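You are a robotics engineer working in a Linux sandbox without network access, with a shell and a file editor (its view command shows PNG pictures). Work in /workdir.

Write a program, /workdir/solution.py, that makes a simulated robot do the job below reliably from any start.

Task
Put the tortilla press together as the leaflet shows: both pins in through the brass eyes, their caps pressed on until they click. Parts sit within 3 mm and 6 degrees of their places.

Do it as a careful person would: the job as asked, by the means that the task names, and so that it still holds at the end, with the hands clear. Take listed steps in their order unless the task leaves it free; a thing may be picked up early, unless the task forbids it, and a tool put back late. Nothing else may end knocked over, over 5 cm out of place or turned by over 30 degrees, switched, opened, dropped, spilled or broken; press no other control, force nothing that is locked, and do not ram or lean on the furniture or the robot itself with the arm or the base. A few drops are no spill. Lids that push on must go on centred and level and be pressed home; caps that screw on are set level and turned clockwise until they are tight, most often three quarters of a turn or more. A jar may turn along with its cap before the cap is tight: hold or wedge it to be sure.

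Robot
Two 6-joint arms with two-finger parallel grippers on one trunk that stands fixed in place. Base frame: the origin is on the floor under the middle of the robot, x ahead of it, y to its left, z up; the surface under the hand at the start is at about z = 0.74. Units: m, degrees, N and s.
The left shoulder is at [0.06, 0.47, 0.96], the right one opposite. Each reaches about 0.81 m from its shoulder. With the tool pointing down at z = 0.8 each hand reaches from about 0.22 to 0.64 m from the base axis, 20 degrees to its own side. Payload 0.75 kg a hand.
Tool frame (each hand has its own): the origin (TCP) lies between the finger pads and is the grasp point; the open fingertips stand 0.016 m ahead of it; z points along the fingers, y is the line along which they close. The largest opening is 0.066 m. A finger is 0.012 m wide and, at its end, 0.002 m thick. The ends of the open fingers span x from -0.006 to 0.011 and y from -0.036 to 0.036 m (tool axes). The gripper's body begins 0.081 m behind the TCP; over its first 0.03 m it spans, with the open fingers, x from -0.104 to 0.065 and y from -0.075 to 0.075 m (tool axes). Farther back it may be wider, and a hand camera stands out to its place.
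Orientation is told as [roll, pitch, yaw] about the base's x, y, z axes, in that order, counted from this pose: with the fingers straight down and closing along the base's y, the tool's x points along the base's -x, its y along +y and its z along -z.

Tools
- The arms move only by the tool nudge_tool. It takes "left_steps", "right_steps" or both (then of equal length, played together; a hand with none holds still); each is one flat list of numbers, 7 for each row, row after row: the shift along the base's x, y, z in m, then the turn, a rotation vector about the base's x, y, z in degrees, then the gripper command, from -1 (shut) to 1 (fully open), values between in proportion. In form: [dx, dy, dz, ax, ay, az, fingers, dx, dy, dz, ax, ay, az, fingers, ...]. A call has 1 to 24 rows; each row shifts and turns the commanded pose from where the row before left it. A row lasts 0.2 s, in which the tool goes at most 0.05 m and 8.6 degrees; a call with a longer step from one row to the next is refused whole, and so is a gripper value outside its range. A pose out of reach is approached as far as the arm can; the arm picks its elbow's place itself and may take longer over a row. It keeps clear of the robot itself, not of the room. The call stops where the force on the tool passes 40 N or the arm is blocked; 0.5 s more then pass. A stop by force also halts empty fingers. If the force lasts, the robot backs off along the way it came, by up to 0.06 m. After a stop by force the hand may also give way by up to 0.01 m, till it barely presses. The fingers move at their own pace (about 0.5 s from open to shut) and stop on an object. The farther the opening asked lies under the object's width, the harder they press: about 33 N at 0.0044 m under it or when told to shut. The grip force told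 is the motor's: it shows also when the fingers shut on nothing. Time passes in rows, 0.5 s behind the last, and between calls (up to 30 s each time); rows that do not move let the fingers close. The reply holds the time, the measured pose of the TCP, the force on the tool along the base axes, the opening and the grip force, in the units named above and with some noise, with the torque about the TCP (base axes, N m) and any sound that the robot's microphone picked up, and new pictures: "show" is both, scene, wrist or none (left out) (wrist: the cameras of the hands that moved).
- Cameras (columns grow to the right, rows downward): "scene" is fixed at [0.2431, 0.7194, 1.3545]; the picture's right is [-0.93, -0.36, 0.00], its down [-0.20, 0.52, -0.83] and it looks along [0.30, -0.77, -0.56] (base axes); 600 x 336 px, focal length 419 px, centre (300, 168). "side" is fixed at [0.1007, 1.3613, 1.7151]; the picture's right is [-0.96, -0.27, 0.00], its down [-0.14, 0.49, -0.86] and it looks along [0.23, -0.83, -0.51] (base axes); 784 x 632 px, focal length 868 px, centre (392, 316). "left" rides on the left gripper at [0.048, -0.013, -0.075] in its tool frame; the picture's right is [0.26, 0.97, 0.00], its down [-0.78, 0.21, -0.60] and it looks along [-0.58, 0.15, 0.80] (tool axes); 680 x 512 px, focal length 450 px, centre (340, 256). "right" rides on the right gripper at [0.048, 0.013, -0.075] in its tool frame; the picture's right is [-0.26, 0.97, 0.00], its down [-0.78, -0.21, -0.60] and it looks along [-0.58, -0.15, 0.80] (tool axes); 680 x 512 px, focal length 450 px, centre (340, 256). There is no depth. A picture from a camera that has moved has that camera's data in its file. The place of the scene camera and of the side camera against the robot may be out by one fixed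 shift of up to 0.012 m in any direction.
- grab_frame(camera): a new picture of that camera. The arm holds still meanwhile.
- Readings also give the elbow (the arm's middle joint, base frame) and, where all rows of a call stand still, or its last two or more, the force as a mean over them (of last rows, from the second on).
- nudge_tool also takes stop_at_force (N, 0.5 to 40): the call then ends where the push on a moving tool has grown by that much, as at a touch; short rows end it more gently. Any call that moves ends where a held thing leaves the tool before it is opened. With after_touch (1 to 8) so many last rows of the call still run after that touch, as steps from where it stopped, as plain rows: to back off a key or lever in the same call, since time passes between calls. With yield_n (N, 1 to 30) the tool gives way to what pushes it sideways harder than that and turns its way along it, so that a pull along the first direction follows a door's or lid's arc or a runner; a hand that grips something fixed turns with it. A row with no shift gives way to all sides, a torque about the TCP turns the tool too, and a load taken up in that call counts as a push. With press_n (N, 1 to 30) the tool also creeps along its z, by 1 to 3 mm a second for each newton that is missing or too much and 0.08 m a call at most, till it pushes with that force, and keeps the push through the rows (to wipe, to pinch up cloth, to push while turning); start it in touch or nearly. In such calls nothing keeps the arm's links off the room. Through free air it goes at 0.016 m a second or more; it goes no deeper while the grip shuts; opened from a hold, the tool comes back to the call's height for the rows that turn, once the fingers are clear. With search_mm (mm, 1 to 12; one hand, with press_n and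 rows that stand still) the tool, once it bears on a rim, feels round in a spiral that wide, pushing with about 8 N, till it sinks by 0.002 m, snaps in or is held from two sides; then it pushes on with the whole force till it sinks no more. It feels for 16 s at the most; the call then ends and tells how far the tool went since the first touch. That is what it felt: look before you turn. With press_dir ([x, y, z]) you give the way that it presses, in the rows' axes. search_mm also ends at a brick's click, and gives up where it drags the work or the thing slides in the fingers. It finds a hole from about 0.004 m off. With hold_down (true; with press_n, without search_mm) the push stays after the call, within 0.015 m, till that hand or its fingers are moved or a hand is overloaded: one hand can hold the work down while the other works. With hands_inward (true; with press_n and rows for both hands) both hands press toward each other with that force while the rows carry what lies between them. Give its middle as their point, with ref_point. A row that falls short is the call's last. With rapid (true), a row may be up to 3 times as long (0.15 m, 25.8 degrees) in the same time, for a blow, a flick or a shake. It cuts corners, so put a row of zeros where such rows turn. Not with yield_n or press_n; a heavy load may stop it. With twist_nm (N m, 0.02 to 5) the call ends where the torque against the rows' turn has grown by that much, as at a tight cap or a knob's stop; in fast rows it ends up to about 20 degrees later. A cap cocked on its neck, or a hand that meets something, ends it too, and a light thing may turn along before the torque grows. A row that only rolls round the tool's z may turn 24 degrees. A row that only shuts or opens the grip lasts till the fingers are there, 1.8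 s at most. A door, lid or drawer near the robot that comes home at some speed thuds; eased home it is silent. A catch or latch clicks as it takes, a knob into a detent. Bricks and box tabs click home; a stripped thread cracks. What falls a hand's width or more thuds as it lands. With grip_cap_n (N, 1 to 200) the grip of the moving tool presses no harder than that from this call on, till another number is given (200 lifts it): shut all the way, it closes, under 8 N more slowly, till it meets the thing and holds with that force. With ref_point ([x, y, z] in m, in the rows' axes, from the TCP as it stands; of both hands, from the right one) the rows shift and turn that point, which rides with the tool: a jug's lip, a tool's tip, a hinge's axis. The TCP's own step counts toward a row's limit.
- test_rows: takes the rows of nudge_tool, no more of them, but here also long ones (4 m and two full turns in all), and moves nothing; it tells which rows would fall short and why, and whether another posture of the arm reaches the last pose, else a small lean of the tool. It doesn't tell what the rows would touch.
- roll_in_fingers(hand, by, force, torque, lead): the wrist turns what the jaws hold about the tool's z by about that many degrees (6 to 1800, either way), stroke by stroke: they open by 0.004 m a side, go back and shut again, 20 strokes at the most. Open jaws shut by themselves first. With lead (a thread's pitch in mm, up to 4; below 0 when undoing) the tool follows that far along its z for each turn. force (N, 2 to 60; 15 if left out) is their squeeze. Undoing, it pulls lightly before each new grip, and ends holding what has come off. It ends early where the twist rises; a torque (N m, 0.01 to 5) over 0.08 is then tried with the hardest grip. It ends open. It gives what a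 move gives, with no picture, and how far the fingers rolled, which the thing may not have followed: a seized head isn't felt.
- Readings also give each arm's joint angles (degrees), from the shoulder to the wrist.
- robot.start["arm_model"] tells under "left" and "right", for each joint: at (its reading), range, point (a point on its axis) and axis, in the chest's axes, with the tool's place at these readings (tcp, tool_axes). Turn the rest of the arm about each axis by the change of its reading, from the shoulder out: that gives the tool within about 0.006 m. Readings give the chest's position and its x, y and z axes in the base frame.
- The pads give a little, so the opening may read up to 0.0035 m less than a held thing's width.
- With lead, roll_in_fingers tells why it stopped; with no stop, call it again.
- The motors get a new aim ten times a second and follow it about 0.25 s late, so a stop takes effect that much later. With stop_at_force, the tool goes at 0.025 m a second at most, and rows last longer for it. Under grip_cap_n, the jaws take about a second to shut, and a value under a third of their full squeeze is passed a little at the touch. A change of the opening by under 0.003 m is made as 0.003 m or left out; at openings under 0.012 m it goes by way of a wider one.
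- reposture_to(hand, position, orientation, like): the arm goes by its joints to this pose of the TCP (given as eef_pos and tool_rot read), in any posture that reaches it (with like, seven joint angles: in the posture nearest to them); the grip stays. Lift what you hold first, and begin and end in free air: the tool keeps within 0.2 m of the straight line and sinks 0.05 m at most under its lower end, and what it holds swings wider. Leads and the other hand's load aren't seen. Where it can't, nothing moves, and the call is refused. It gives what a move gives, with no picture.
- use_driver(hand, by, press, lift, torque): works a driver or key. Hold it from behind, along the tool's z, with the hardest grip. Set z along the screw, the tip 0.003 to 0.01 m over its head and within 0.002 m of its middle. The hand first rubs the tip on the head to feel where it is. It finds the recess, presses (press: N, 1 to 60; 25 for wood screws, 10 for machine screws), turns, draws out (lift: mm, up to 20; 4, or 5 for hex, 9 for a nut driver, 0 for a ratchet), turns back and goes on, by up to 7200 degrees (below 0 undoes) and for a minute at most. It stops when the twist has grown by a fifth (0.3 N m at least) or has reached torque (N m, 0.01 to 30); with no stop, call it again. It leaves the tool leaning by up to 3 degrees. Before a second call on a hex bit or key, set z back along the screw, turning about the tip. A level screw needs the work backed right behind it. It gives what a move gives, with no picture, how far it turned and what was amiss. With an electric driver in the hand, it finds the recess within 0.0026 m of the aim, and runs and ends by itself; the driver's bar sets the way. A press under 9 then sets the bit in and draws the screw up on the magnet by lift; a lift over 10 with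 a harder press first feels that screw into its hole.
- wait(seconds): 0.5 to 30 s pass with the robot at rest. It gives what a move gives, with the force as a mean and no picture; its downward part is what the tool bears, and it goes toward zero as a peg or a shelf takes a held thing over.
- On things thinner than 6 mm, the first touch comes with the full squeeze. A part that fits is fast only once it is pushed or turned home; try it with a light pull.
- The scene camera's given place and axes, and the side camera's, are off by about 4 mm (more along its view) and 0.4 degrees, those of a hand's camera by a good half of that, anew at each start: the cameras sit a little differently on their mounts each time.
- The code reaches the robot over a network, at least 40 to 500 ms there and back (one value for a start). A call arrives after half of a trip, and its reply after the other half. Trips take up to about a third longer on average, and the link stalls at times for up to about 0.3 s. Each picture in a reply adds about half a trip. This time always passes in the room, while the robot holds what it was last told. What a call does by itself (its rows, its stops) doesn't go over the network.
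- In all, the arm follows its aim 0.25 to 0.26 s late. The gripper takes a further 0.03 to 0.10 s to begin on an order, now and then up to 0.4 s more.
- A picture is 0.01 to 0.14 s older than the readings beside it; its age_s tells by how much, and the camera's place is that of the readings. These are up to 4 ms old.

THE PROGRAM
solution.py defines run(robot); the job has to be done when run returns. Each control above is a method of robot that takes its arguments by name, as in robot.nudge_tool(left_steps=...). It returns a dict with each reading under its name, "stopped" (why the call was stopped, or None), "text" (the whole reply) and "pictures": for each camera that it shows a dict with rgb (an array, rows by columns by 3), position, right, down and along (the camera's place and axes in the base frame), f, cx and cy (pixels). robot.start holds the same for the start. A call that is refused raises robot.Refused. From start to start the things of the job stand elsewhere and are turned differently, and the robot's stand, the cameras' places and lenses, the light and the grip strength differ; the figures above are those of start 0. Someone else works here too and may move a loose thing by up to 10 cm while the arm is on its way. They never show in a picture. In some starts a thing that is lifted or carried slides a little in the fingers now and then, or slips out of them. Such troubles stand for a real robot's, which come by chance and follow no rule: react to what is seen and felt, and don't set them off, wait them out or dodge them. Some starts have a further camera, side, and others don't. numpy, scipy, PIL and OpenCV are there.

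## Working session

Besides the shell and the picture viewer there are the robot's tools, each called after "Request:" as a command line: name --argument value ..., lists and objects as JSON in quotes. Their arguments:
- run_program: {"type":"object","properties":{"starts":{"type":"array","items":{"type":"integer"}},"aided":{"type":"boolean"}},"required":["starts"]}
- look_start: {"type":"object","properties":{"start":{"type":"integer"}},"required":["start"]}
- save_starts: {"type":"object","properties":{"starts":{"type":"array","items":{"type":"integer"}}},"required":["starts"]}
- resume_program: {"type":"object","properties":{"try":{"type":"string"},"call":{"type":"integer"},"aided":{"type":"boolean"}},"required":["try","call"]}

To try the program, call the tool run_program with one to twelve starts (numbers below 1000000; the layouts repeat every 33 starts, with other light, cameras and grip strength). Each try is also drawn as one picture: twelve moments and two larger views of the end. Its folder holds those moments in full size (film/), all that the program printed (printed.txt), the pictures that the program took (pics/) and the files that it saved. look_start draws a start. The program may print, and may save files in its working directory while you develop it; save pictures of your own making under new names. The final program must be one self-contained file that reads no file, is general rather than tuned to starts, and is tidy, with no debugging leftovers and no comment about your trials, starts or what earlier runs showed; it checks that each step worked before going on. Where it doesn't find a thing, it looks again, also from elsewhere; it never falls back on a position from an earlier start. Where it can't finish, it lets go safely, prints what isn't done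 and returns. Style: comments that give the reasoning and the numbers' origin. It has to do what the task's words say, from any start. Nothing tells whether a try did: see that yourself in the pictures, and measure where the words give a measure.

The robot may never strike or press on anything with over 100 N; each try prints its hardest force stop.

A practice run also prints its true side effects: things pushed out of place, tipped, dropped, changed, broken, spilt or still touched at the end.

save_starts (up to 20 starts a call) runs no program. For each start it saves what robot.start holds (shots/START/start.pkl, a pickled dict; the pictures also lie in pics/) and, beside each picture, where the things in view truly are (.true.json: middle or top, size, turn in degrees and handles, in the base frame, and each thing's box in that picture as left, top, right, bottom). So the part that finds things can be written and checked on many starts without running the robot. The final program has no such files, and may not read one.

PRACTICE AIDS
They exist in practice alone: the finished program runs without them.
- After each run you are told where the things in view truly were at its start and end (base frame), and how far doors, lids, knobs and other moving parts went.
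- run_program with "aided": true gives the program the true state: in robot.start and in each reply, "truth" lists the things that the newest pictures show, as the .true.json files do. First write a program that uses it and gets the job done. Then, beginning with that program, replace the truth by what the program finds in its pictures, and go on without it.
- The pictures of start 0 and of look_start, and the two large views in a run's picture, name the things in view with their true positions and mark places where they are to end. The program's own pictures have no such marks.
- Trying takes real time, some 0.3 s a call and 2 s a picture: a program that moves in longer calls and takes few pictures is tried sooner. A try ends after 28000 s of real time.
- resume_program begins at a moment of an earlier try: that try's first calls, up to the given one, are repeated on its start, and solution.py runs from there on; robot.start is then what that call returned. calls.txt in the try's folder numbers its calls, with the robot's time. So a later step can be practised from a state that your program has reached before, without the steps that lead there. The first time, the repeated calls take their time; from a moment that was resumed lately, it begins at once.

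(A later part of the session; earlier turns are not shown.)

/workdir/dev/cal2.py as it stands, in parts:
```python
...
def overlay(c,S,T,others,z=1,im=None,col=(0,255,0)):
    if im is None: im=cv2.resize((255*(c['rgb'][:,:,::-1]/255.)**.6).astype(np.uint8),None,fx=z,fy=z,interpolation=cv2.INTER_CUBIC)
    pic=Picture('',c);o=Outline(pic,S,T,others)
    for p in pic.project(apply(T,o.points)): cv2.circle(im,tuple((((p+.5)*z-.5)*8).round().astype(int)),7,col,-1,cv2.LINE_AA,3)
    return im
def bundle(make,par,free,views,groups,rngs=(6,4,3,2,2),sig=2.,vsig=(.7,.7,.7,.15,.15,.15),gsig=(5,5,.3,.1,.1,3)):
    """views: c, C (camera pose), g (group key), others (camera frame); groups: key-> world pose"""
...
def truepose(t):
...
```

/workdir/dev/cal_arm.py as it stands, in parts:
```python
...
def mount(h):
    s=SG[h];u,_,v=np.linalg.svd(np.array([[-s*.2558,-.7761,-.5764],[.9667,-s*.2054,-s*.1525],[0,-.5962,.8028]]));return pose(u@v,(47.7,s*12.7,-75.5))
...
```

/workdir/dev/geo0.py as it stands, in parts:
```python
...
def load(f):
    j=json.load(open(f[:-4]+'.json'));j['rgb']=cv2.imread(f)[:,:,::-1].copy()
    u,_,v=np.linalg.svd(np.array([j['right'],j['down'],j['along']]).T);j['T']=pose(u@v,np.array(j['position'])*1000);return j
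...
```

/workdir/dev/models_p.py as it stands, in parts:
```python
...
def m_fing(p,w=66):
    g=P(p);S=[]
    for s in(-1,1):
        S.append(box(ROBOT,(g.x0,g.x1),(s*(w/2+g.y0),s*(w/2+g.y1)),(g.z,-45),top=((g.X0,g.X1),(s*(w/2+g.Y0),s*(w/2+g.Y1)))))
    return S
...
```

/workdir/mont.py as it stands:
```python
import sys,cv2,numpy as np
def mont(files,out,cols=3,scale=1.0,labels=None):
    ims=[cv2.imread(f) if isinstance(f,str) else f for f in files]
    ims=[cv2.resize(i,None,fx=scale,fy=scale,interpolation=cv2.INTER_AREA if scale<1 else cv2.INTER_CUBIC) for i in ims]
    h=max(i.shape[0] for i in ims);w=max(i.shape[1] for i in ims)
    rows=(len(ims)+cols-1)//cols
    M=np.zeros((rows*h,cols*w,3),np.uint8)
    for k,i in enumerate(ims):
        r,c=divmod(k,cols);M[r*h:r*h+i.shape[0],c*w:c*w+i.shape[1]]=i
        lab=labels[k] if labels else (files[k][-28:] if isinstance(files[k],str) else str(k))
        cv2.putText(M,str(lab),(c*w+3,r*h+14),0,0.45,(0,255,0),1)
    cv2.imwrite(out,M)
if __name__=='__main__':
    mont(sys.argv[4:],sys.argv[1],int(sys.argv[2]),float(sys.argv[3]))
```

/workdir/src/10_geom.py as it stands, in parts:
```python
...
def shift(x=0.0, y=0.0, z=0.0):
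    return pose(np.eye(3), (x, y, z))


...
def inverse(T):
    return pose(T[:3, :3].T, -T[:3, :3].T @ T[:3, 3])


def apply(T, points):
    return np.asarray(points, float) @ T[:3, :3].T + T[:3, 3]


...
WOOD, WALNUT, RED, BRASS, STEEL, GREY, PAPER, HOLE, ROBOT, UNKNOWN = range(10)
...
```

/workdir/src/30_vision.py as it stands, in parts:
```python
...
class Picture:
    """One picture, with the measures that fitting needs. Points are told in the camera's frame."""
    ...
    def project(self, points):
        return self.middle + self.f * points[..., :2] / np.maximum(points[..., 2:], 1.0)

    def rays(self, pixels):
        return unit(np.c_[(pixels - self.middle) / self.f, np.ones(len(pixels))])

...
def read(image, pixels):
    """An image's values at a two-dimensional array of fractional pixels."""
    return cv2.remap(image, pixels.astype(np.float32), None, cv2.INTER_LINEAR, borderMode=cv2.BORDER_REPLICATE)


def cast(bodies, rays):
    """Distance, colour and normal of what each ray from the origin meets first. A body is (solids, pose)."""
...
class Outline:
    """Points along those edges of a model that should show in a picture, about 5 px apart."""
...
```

View /workdir/tmp/m1.png

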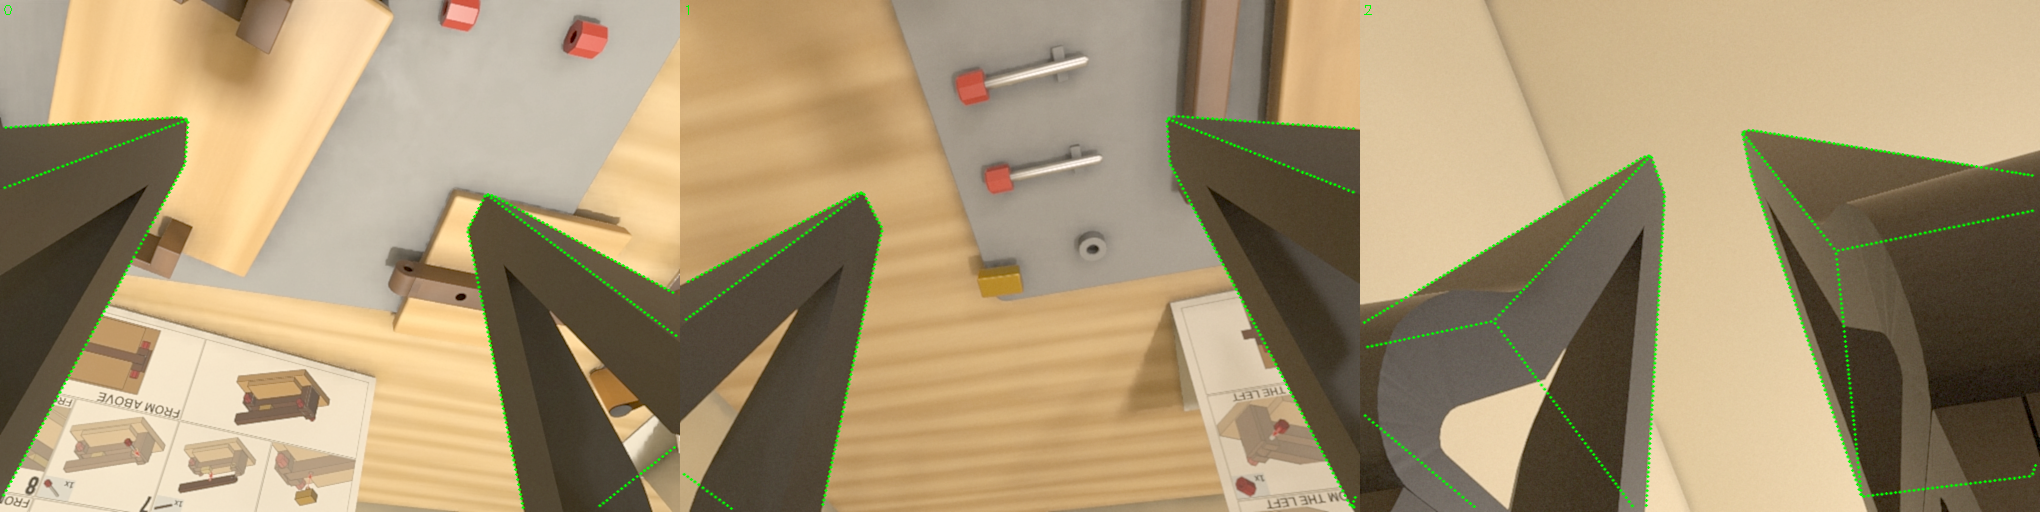

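```bash
cd /workdir; sed -i 's/^p_fing=.*/p_fing=dict(x0=-.45,x1=9.5,y0=.1,y1=2,z=16.1,X0=-22.05,X1=21.9,Y0=6,Y1=28.1)/' dev/models_p.py
cat > dev/cal3.py <<'E'
exec(open('/workdir/dev/cal2.py').read())
from scipy.optimize import least_squares
MK={k:globals()['m_'+k] for k in 'base plate lever block pin cap board leaf'.split()};PR={k:globals()['p_'+k] for k in MK}
def truth_of(s):
    th={}
    for f in glob.glob(f'/workdir/shots/{s}/pics/*.true.json'):
        for t in json.load(open(f))['things']: th[t['name'],tuple(t['centre'])]=t
    return list(th.values())
def fingershift(c,h,w=66):
    pic=Picture('',c);C=inverse(cal_arm.mount(h));o=Outline(pic,m_fing(p_fing,w),C,[]);k=~o.alike;sg=np.where(o.colours[k,0]==ROBOT,1,-1)[:,None]
    L=np.log(cv2.GaussianBlur(pic.rgb[...,0],(0,0),1.5)+30);D=np.mgrid[-6:6.1:.5,-4:4.1:.5,-6:6.1:.5].reshape(3,-1).T
    uv=pic.project(apply(C,o.points[k][None,::2]+D[:,None]));a=(o.across[k]*sg)[::2]*2.5
    return C@shift(*D[np.minimum(read(L,uv+a)-read(L,uv-a),.7).mean(1).argmax()])
def views():
    A={**pickle.load(open('tmp/arm19.pkl','rb')),**pickle.load(open('tmp/arm30.pkl','rb'))};V=[];G={}
    for st in ('19','30','52','61'):
        for i,t in enumerate(truth_of(int(st)%33)+([dict(name='press leaflet',centre=[.722,-.061,.873],yaw=-90,foot_top_z=[.74,1])] if st in('19','52') else [])):
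            k,T=truepose(t)
            if k: G[st,k,i]=T
        if st=='61': continue
        truth,log=pickle.load(open(f'runs/007_start{st}/log.pkl','rb'))
        for h in('right','left'):
            cs=[o['pictures'][h] for hh,q,o in log if hh==h];F=fingershift(cs[0],h)
            for i,(c,a) in enumerate(zip(cs,A[st,h])):
                if a['ok'] and not 18<=i<26: V.append(dict(c=c,C=a['C'],st=st,F=F,h=h))
    bv=pickle.load(open('tmp/bv2.pkl','rb'))[0];W=[T for k,T in G.items() if k[:2]==('61','base')][0]
    for v in bv: V.append(dict(c=geo0.load('runs/005_start61/pics/'+v['n']+'.png'),C=W@inverse(v['T']),st='61',h=v['n'][4:],F=fingershift(v['c'],v['n'][4:])))
    return V,G
def others(v,G,key,S): return [(S[k[1]],inverse(v['C'])@T) for k,T in G.items() if k[0]==v['st'] and k!=key]+[(S['f'],v['F'])]
if __name__=='__main__':
  V,G=views();ims=[]
  for kind in 'base plate lever block pin cap board leaf'.split():
    S={k:MK[k](PR[k]) for k in MK};S['f']=m_fing(p_fing);VV=[]
    for v in V:
        for key in G:
            if key[:2]==(v['st'],kind):
                u=dict(v,g=key,others=others(v,G,key,S),src=v)
                if Outline(Picture('',v['c']),S[kind],inverse(v['C'])@G[key],u['others']).weights.sum()>25: VV.append(u)
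    if kind!='base': VV=VV[::max(1,len(VV)//60)]
    g={k:T for k,T in G.items() if k[1]==kind};fix={'base':['ht'],'plate':['z'],'pin':[],'cap':[]}.get(kind,[])
    vs=(.7,.7,.7,.15,.15,.15) if kind=='base' else (.3,.3,.3,.1,.1,.1)
    if kind!='base': bundle(MK[kind],PR[kind],[],VV,g,(6,4),vsig=vs)
    PR[kind]=bundle(MK[kind],PR[kind],[k for k in PR[kind] if k not in fix],VV,g,(4,3,2,2,2) if kind not in('board','leaf') else (14,14,10,10,8,6,4,3,2),vsig=vs,gsig=(5,5,1,.3,.3,3) if kind!='base' else (.01,)*6);G.update(g)
    if kind=='base':
        for u in VV: u['src']['C']=g[u['g']]@inverse(u['T'])
    u=max(VV,key=lambda u:u['n']);ims.append(overlay(u['c'],MK[kind](PR[kind]),u['T'],u['others']))
  pickle.dump((V,G,PR),open('tmp/cal3.pkl','wb'));mont(ims,'tmp/m1.png',4,.7)
E
sed -i 's/    return cv2.remap(image, pixels.astype/    return cv2.remap(image, pixels.astype/' src/30_vision.py; time OMP_NUM_THREADS=1 python3 dev/cal3.py 2>&1 | grep -v ': $'
```

```text
m_base 209 views, res 0.23: b=2.04 bv=2.03 bc=1.00 t=24.30 yl=103.69 wl=11.99 hl=64.38 zl=52.22 l0=116.10 l1=124.63 hlw=60.33 yt=-100.13 wt=13.00 zt=93.46 t0=-122.10 t1=-113.65 htw=101.72 xi=12.94 xo=30.83 re=11.57 xe=31.15 rh=4.71 r2=4.67 r3=4.59 hs=81.27
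m_plate 66 views, res 0.30: x=86.21 p0=-187.62 p1=-18.95 t=15.86 w=12.20 r0=-177.86 h=40.51 r=11.24 rh=4.53 yb=-53.26 rb=4.64 bv=1.23 bc=1.60
m_lever 75 views, res 0.19: w=12.06 w2=11.81 y0=7.49 y1=250.82? z0=-13.02 z1=13.12 r=12.72 rh=5.08 bv=3.30
m_block 34 views, res 0.22: w=11.78 l=19.85 z0=0.39? r=4.69 bv=1.63?
m_pin 63 views, res 0.31: a=-8.88 c=9.09? e=10.54? R=9.99 R2=8.70? r=3.63 l=-80.68? r1=2.11
m_cap 89 views, res 0.23: c=-7.98 e=-10.07? R=9.96 R2=7.67? r=3.92
m_board 69 views, res 0.17: x=340.03? y=164.44 bv=-1.84 h=12.37? r=8.84 rx=232.40? ry=111.78 rh=1.30?
m_leaf 93 views, res 0.11: a=28.69? y=-95.44? z=-0.03? l=306.25? w=211.34
real	1m23.181s
user	1m18.568s
sys	0m1.907s
```

```bash
cd /workdir; cat > tmp/a.py <<'E'
__name__='x';exec(open('dev/cal3.py').read())
V,G,PR=pickle.load(open('tmp/cal3.pkl','rb'));S={k:MK[k](PR[k]) for k in MK};S['f']=m_fing(p_fing)
rng=np.random.default_rng(0);rows=[]
for v in V[::2]:
    pic=Picture('',v['c']);px=rng.uniform(0,1,(6000,2))*(pic.size-1);B=others(v,G,None,S)
    cl=np.array([cast(B,pic.rays(px+d))[1] for d in((0,0),(4,0),(-4,0),(0,4),(0,-4))]);ok=(cl==cl[0]).all(0);rgb=read(pic.rgb,px[None])[0]
    rows.append((v['st'],v['h'],cl[0][ok],rgb[ok]))
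pickle.dump(rows,open('tmp/col.pkl','wb'))
for st in('19','30','52','61'):
  for h in('left','right'):
    g=np.array([np.median(r[3][r[2]==GREY],0) for r in rows if r[:2]==(st,h) and (r[2]==GREY).sum()>100]);l=np.log(g+6)
    print(st,h,np.median(g,0).round(),g[:,1].min().round(),g[:,1].max().round(),(l[:,0]-l[:,1]).mean().round(3),(l[:,0]-l[:,1]).std().round(3),(l[:,1]-l[:,2]).mean().round(3),(l[:,1]-l[:,2]).std().round(3))
COL={WOOD:(80,190,250),WALNUT:(20,50,110),RED:(0,0,255),BRASS:(0,160,0),STEEL:(255,0,0),GREY:(128,128,128),PAPER:(255,200,0),ROBOT:(0,0,0),HOLE:(255,0,255)}
ims=[np.full((600,620,3),255,np.uint8) for i in range(3)]
for st in('19','30','52','61'):
  for h in('left','right'):
    R=[r for r in rows if r[:2]==(st,h)];c=np.concatenate([r[2] for r in R]);l=np.log(np.vstack([r[3] for r in R])+6);l-=np.median(l[c==GREY],0)
    u,v,L=l[:,0]-l[:,1],l[:,1]-l[:,2],l[:,0]
    for k,col in COL.items():
        for i in rng.permutation(np.nonzero(c==k)[0])[:500]:
            for im,(a,b) in zip(ims,((u[i]*300+100,500-v[i]*250),(u[i]*300+100,170-L[i]*170),(v[i]*250+100,170-L[i]*170))): cv2.circle(im,(int(a),int(b)),1,col,-1)
for im,(sx,y0,sy) in zip(ims,((300,500,250),(300,170,170),(250,170,170))):
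    for t in np.arange(-3,3,.25): cv2.putText(im,'%g'%t,(int(100+t*sx)-8,595),0,.35,0);cv2.putText(im,'%g'%t,(0,int(y0-t*sy)+4),0,.35,0)
mont(ims,'tmp/m1.png',3,1,['u-v','u-L','v-L'])
E
OMP_NUM_THREADS=1 python3 tmp/a.py
```

```text
19 left [106. 109.  98.] 86.0 116.0 -0.031 0.002 0.101 0.005
19 right [104. 106.  96.] 100.0 126.0 -0.019 0.002 0.096 0.004
30 left [112.  97.  81.] 92.0 103.0 0.14 0.002 0.165 0.003
30 right [112. 105.  90.] 81.0 107.0 0.07 0.002 0.139 0.004
52 left [119. 115. 104.] 98.0 132.0 0.027 0.002 0.099 0.004
52 right [114. 110.  97.] 81.0 120.0 0.039 0.003 0.119 0.004
61 left [134. 124. 112.] 118.0 130.0 0.078 0.0 0.097 0.002
61 right [132. 121. 111.] 120.0 130.0 0.083 0.002 0.091 0.003
```

View /workdir/tmp/m1.png

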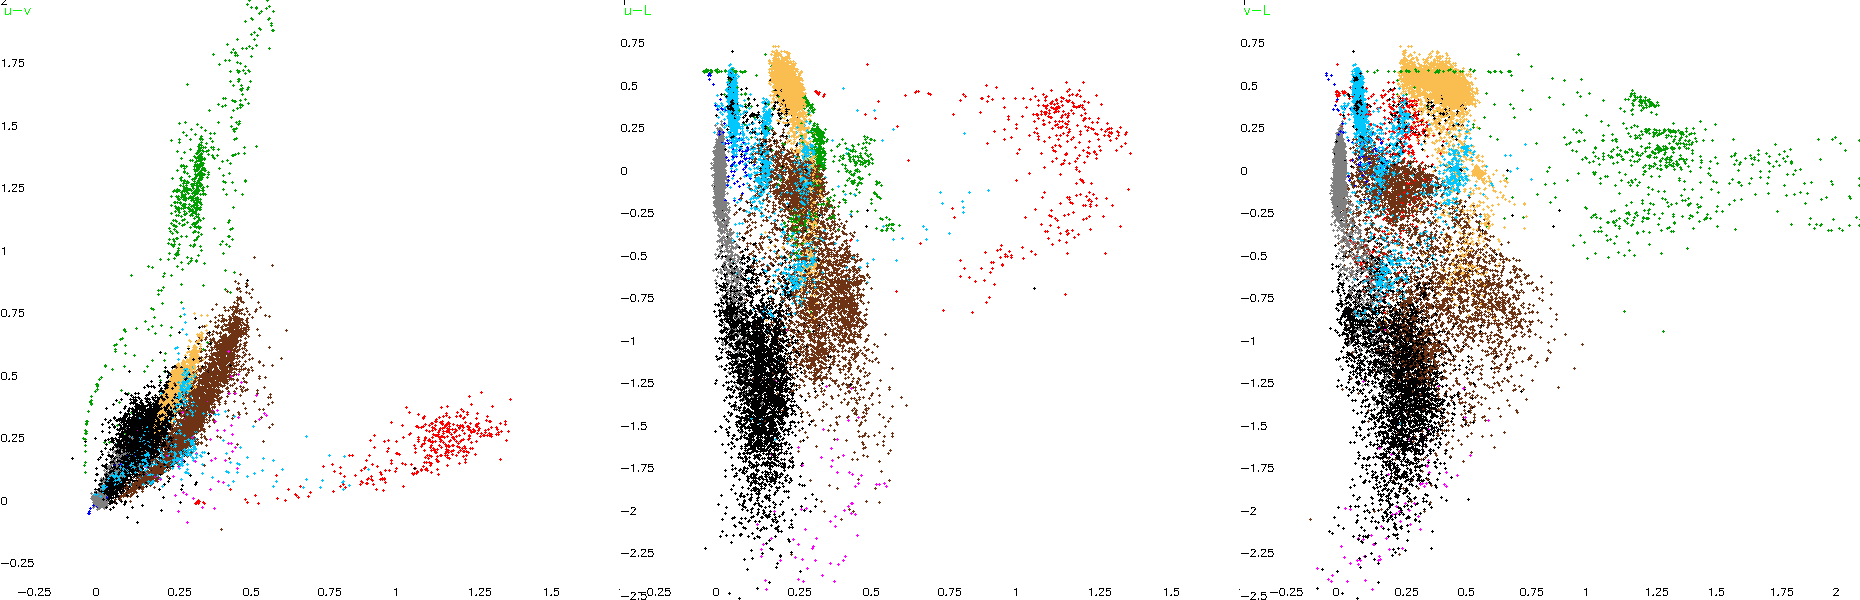

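```bash
cd /workdir && ls -la . src dev runs && cat src/10_geom.py && cat src/30_vision.py
```

```text
.:
total 48
drwxr-xr-x  9 agent agent 4096 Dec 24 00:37 .
drwxr-xr-x 22 root  root  4096 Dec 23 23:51 ..
drwxr-xr-x  2 agent agent 4096 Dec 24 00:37 dev
-rw-r--r--  1 agent agent  787 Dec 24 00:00 mont.py
drwxr-xr-x  2 agent agent 4096 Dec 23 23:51 pics
drwxr-xr-x  9 agent agent 4096 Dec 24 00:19 runs
drwxr-xr-x 35 agent agent 4096 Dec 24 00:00 shots
-rw-r--r--  1 agent agent 5666 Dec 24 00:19 solution.py
drwxr-xr-x  2 agent agent 4096 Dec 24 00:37 src
drwxr-xr-x  3 agent agent 4096 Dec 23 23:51 start0
drwxr-xr-x  2 agent agent 4096 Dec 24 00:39 tmp

dev:
total 56
drwxr-xr-x 2 agent agent 4096 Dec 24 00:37 .
drwxr-xr-x 9 agent agent 4096 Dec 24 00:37 ..
-rw-r--r-- 1 agent agent 4062 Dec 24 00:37 cal2.py
-rw-r--r-- 1 agent agent 3233 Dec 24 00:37 cal3.py
-rw-r--r-- 1 agent agent 2253 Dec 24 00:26 cal_arm.py
-rw-r--r-- 1 agent agent 1347 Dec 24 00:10 cal_base.py
-rw-r--r-- 1 agent agent 2398 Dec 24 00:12 cal_parts.py
-rw-r--r-- 1 agent agent  690 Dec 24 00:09 crop.py
-rw-r--r-- 1 agent agent 7154 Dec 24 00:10 geo0.py
-rw-r--r-- 1 agent agent 4157 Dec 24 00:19 k0.py
-rw-r--r-- 1 agent agent 2818 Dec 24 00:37 models_p.py
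-rw-r--r-- 1 agent agent 1132 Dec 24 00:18 plot.py

runs:
total 36
drwxr-xr-x 9 agent agent 4096 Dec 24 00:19 .
drwxr-xr-x 9 agent agent 4096 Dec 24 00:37 ..
drwxr-xr-x 4 agent agent 4096 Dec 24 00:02 003_start24
drwxr-xr-x 4 agent agent 4096 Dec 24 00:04 004_start28
drwxr-xr-x 4 agent agent 4096 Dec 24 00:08 005_start61
drwxr-xr-x 4 agent agent 4096 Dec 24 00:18 006_start61
drwxr-xr-x 4 agent agent 4096 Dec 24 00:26 007_start19
drwxr-xr-x 4 agent agent 4096 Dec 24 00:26 007_start30
drwxr-xr-x 4 agent agent 4096 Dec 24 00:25 007_start52

src:
total 24
drwxr-xr-x 2 agent agent 4096 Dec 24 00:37 .
drwxr-xr-x 9 agent agent 4096 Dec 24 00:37 ..
-rw-r--r-- 1 agent agent 5702 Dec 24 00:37 10_geom.py
-rw-r--r-- 1 agent agent 5024 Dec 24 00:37 30_vision.py
"""Puts the tortilla press together in the leaflet's order: top plate, hinge pin, its cap, wear
block, lever, lever pin, its cap.

The arms' readings are degrees off, and the fits have about a millimetre of play. So the edges of
small models of the parts are fitted to the pictures, and one Kalman filter learns from these fits
both where the parts are and how each arm errs. Every placing is aimed with the held part and its
seat in the same picture, and is looked at again afterwards.

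Lengths are in mm and angles in degrees; only the calls to the robot use metres. A pose is a 4 x 4
matrix. A twist is a shift followed by a rotation vector.
"""
import itertools

import cv2
import numpy as np
from scipy.spatial.transform import Rotation

# ---------------------------------------------------------------------------------- geometry

RAD = np.pi / 180
UP = np.array([0.0, 0.0, 1.0])


def unit(v):
    v = np.asarray(v, float)
    return v / np.maximum(np.linalg.norm(v, axis=-1, keepdims=True), 1e-12)


def length(v):
    return np.linalg.norm(v, axis=-1)


def wrap(angle):
    return (angle + 180) % 360 - 180


def pose(rotation, position=(0, 0, 0)):
    T = np.eye(4)
    T[:3, :3], T[:3, 3] = rotation, position
    return T


def shift(x=0.0, y=0.0, z=0.0):
    return pose(np.eye(3), (x, y, z))


def turn(axis, angle):
    """The pose that turns about the axis 'x', 'y' or 'z'."""
    i, j = {"x": (1, 2), "y": (2, 0), "z": (0, 1)}[axis]
    T = np.eye(4)
    T[i, i] = T[j, j] = np.cos(angle * RAD)
    T[j, i] = np.sin(angle * RAD)
    T[i, j] = -T[j, i]
    return T


def inverse(T):
    return pose(T[:3, :3].T, -T[:3, :3].T @ T[:3, 3])


def apply(T, points):
    return np.asarray(points, float) @ T[:3, :3].T + T[:3, 3]


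def yaw_of(T):
    return np.arctan2(T[1, 0], T[0, 0]) / RAD


def rotation_of(vector):
    return cv2.Rodrigues(np.asarray(vector, float) * RAD)[0]


def twist_pose(twist, about=(0, 0, 0)):
    """The pose that turns by the twist about the given point and then shifts."""
    R = rotation_of(twist[3:])
    return pose(R, np.asarray(twist[:3]) + about - R @ about)


def difference(A, B):
    """The shift and the turn, in the outer axes, that take pose B to pose A."""
    return np.r_[A[:3, 3] - B[:3, 3], Rotation.from_matrix(A[:3, :3] @ B[:3, :3].T).as_rotvec() / RAD]


def between(A, B, share):
    return twist_pose(difference(B, A) * share, A[:3, 3]) @ A


def aligned(T, own, wanted, about=(0, 0, 0)):
    """T after the least turn about its point `about` that lays its direction `own` along `wanted`."""
    now = T[:3, :3] @ own
    axis = np.cross(now, wanted)
    angle = np.arctan2(length(axis), now @ wanted) / RAD
    return twist_pose(np.r_[0, 0, 0, unit(axis) * angle], apply(T, about)) @ T


def adjoint(T):
    """Takes a twist told in the frame T to the same motion told in the outer frame."""
    A = np.zeros((6, 6))
    A[:3, :3] = A[3:, 3:] = T[:3, :3]
    A[:3, 3:] = np.cross(T[:3, 3], T[:3, :3].T).T * RAD
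    return A


WOOD, WALNUT, RED, BRASS, STEEL, GREY, PAPER, HOLE, ROBOT, UNKNOWN = range(10)


class Solid:
    """A convex body of one colour between two parallel rings of corners.

    Each row of `edges` holds a piece's two ends, the normals of the two faces that meet there, the
    radius it is rounded with, and whether it only stands for a smooth surface.
    """

    def __init__(self, colour, a, b, bevel=0.0, mark=False):
        a, b = np.array(a, float), np.array(b, float)
        self.colour, self.mark = colour, mark
        self.corners = np.vstack([a, b])
        self.centre = self.corners.mean(0)
        self.radius = length(self.corners - self.centre).max()
        a_next, b_next = np.roll(a, -1, 0), np.roll(b, -1, 0)
        sides = unit(np.cross(a_next - a, b - a))
        sides *= np.sign(((a - self.centre) * sides).sum(1))[:, None]
        axis = unit(np.cross(a[1] - a[0], a[2] - a[0]))
        axis *= np.sign(axis @ (b[0] - a[0]))
        self.normals = np.vstack([sides, -axis, axis])
        self.offsets = np.r_[(sides * a).sum(1), -axis @ a[0], axis @ b[0]]
        rows = []
        for i in range(len(a)):
            lines = [(b[i], b_next[i], axis if mark else sides[i], axis, False)]
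            if not mark:
                lines += [(a[i], a_next[i], sides[i], -axis, False),
                          (a[i], b[i], sides[i], sides[i - 1], len(a) > 8)]
            for p, q, n1, n2, smooth in lines:
                ends = np.linspace(p, q, int(length(q - p) / max(10, self.radius / 12)) + 2)
                rows += [np.r_[u, v, n1, n2, bevel, smooth] for u, v in zip(ends, ends[1:])]
        self.edges = np.array(rows)


def box(colour, xs, ys, zs, bevel=0.0, top=None):
    """A box from its three spans; `top` gives other x and y spans for its second end."""
    def ring(x, y, z):
        return [(x[0], y[0], z), (x[1], y[0], z), (x[1], y[1], z), (x[0], y[1], z)]
    return Solid(colour, ring(xs, ys, zs[0]), ring(*(top or (xs, ys)), zs[1]), bevel)


def rod(colour, axis, span, radius, at=(0, 0), sides=24, end_radius=None, mark=False):
    """A cylinder or cone along an axis. With eight sides the radius is that of the flats."""
    angles = (np.arange(sides) + 0.5) * 2 * np.pi / sides
    outward = np.c_[np.cos(angles), np.sin(angles)] / np.cos(np.pi / sides) ** (1 if sides == 8 else 0.6)
    rings = [np.insert(at + r * outward, "xyz".index(axis), end, 1)
             for r, end in zip((radius, end_radius or radius), span)]
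    return Solid(colour, *rings, mark=mark)


def hole(axis, level, facing, radius, at=(0, 0)):
    """The mouth of a hole, as a dark disc on a face."""
    return rod(HOLE, axis, (level, level + 0.02 * facing), radius, at, mark=True)


# ------------------------------------------------------------------------------------ vision

class Picture:
    """One picture, with the measures that fitting needs. Points are told in the camera's frame."""

    def __init__(self, camera, data):
        self.camera = camera
        self.f = data["f"]
        self.middle = np.array([data["cx"], data["cy"]]) - 0.5
        self.rgb = cv2.GaussianBlur(np.asarray(data["rgb"], np.float32), (0, 0), 0.7)
        self.size = np.array(self.rgb.shape[1::-1])

    def project(self, points):
        return self.middle + self.f * points[..., :2] / np.maximum(points[..., 2:], 1.0)

    def rays(self, pixels):
        return unit(np.c_[(pixels - self.middle) / self.f, np.ones(len(pixels))])

    def holds(self, pixels, margin=3):
        return ((pixels >= margin) & (pixels <= self.size - 1 - margin)).all(-1)


def read(image, pixels):
    """An image's values at a two-dimensional array of fractional pixels."""
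    return cv2.remap(image, pixels.astype(np.float32), None, cv2.INTER_LINEAR, borderMode=cv2.BORDER_REPLICATE)


def cast(bodies, rays):
    """Distance, colour and normal of what each ray from the origin meets first. A body is (solids, pose)."""
    distance = np.full(len(rays), np.inf)
    colour = np.full(len(rays), UNKNOWN)
    normal = np.zeros((len(rays), 3))
    for solids, T in bodies:
        eye, local = inverse(T)[:3, 3], rays @ T[:3, :3]
        for solid in solids:
            to = solid.centre - eye
            near = np.nonzero(to @ to - np.maximum(local @ to, 0) ** 2 < solid.radius ** 2)[0]
            if not len(near):
                continue
            slope = local[near] @ solid.normals.T + 1e-12
            crossing = (solid.offsets - solid.normals @ eye) / slope
            entries = np.where(slope < 0, crossing, -np.inf)
            entry = entries.max(1)
            hit = (entry > 0) & (entry < np.where(slope > 0, crossing, np.inf).min(1)) & (entry < distance[near])
            distance[near[hit]], colour[near[hit]] = entry[hit], solid.colour
            normal[near[hit]] = solid.normals[entries[hit].argmax(1)] @ T[:3, :3].T
    return distance, colour, normal


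class Outline:
    """Points along those edges of a model that should show in a picture, about 5 px apart."""

    def __init__(self, picture, solids, T, others, spacing=5.0):
        edges = np.vstack([solid.edges for solid in solids])
        eye = inverse(T)[:3, 3]
        view = eye - edges[:, :3]
        front1, front2 = (view * edges[:, 6:9]).sum(1) > 0, (view * edges[:, 9:12]).sum(1) > 0
        start, end = apply(T, edges[:, :3]), apply(T, edges[:, 3:6])
        a, b = picture.project(start), picture.project(end)
        shown = np.where(edges[:, 13] > 0, front1 ^ front2, front1 | front2)
        shown &= (np.minimum(start[:, 2], end[:, 2]) > 15) & (picture.holds(a) | picture.holds(b))
        counts = np.where(shown, np.ceil(length(b - a) / spacing), 0).astype(int)
        row = np.repeat(np.arange(len(edges)), counts)
        share = (np.arange(len(row)) - (np.cumsum(counts) - counts)[row] + 0.5) / counts[row]
        edges, crease = edges[row], (front1 & front2)[row]
        points = edges[:, :3] + share[:, None] * (edges[:, 3:6] - edges[:, :3])
        along = unit((b - a)[row])
        across = np.c_[-along[:, 1], along[:, 0]]
        seen = apply(T, points)
        pixels = picture.project(seen)

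        # What lies on the edge and just beside it tells whether it is hidden, or only a seam.
        sides = np.vstack([pixels + k * across for k in (-1.5, 0, 1.5)])
        distance, colour, normal = (v.reshape(3, len(row), *v.shape[1:])
                                    for v in cast([(solids, T)] + others, picture.rays(sides)))
        alike = colour[0] == colour[2]
        keep = picture.holds(pixels) & (distance[1] > length(seen) - 0.6)
        keep &= ~(alike & ((normal[0] * normal[2]).sum(1) > 0.8))
        if solids[0].colour != ROBOT:
            # The robot's model is rough: stay well clear of it.
            robot = [body for body in others if body[0][0].colour == ROBOT]
            around = np.vstack([pixels + 5 * step for step in (across, -across, along, -along)])
            keep &= cast(robot, picture.rays(around))[0].reshape(4, -1).min(0) > length(seen) + 3

        # A rounded edge shows where the line of sight grazes it, or else in the middle of its arc.
        n1, n2, sight = edges[:, 6:9], edges[:, 9:12], eye - points
        grazed = unit(n1 * abs((sight * n2).sum(1))[:, None] + n2 * abs((sight * n1).sum(1))[:, None])
        points = points + edges[:, 12:13] * (np.where(crease[:, None], unit(n1 + n2), grazed) - n1 - n2)
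        trust = np.where(crease & (edges[:, 12] > 0.8), 0.15, np.where(alike, 0.5, 1.0))
        self.points, self.across, self.alike = points[keep], across[keep], alike[keep]
        self.colours = colour[::2].T[keep]
        self.weights = (trust * length(b - a)[row] / counts[row] / spacing)[keep]
        self.row, self.share = row[keep], share[keep]
```

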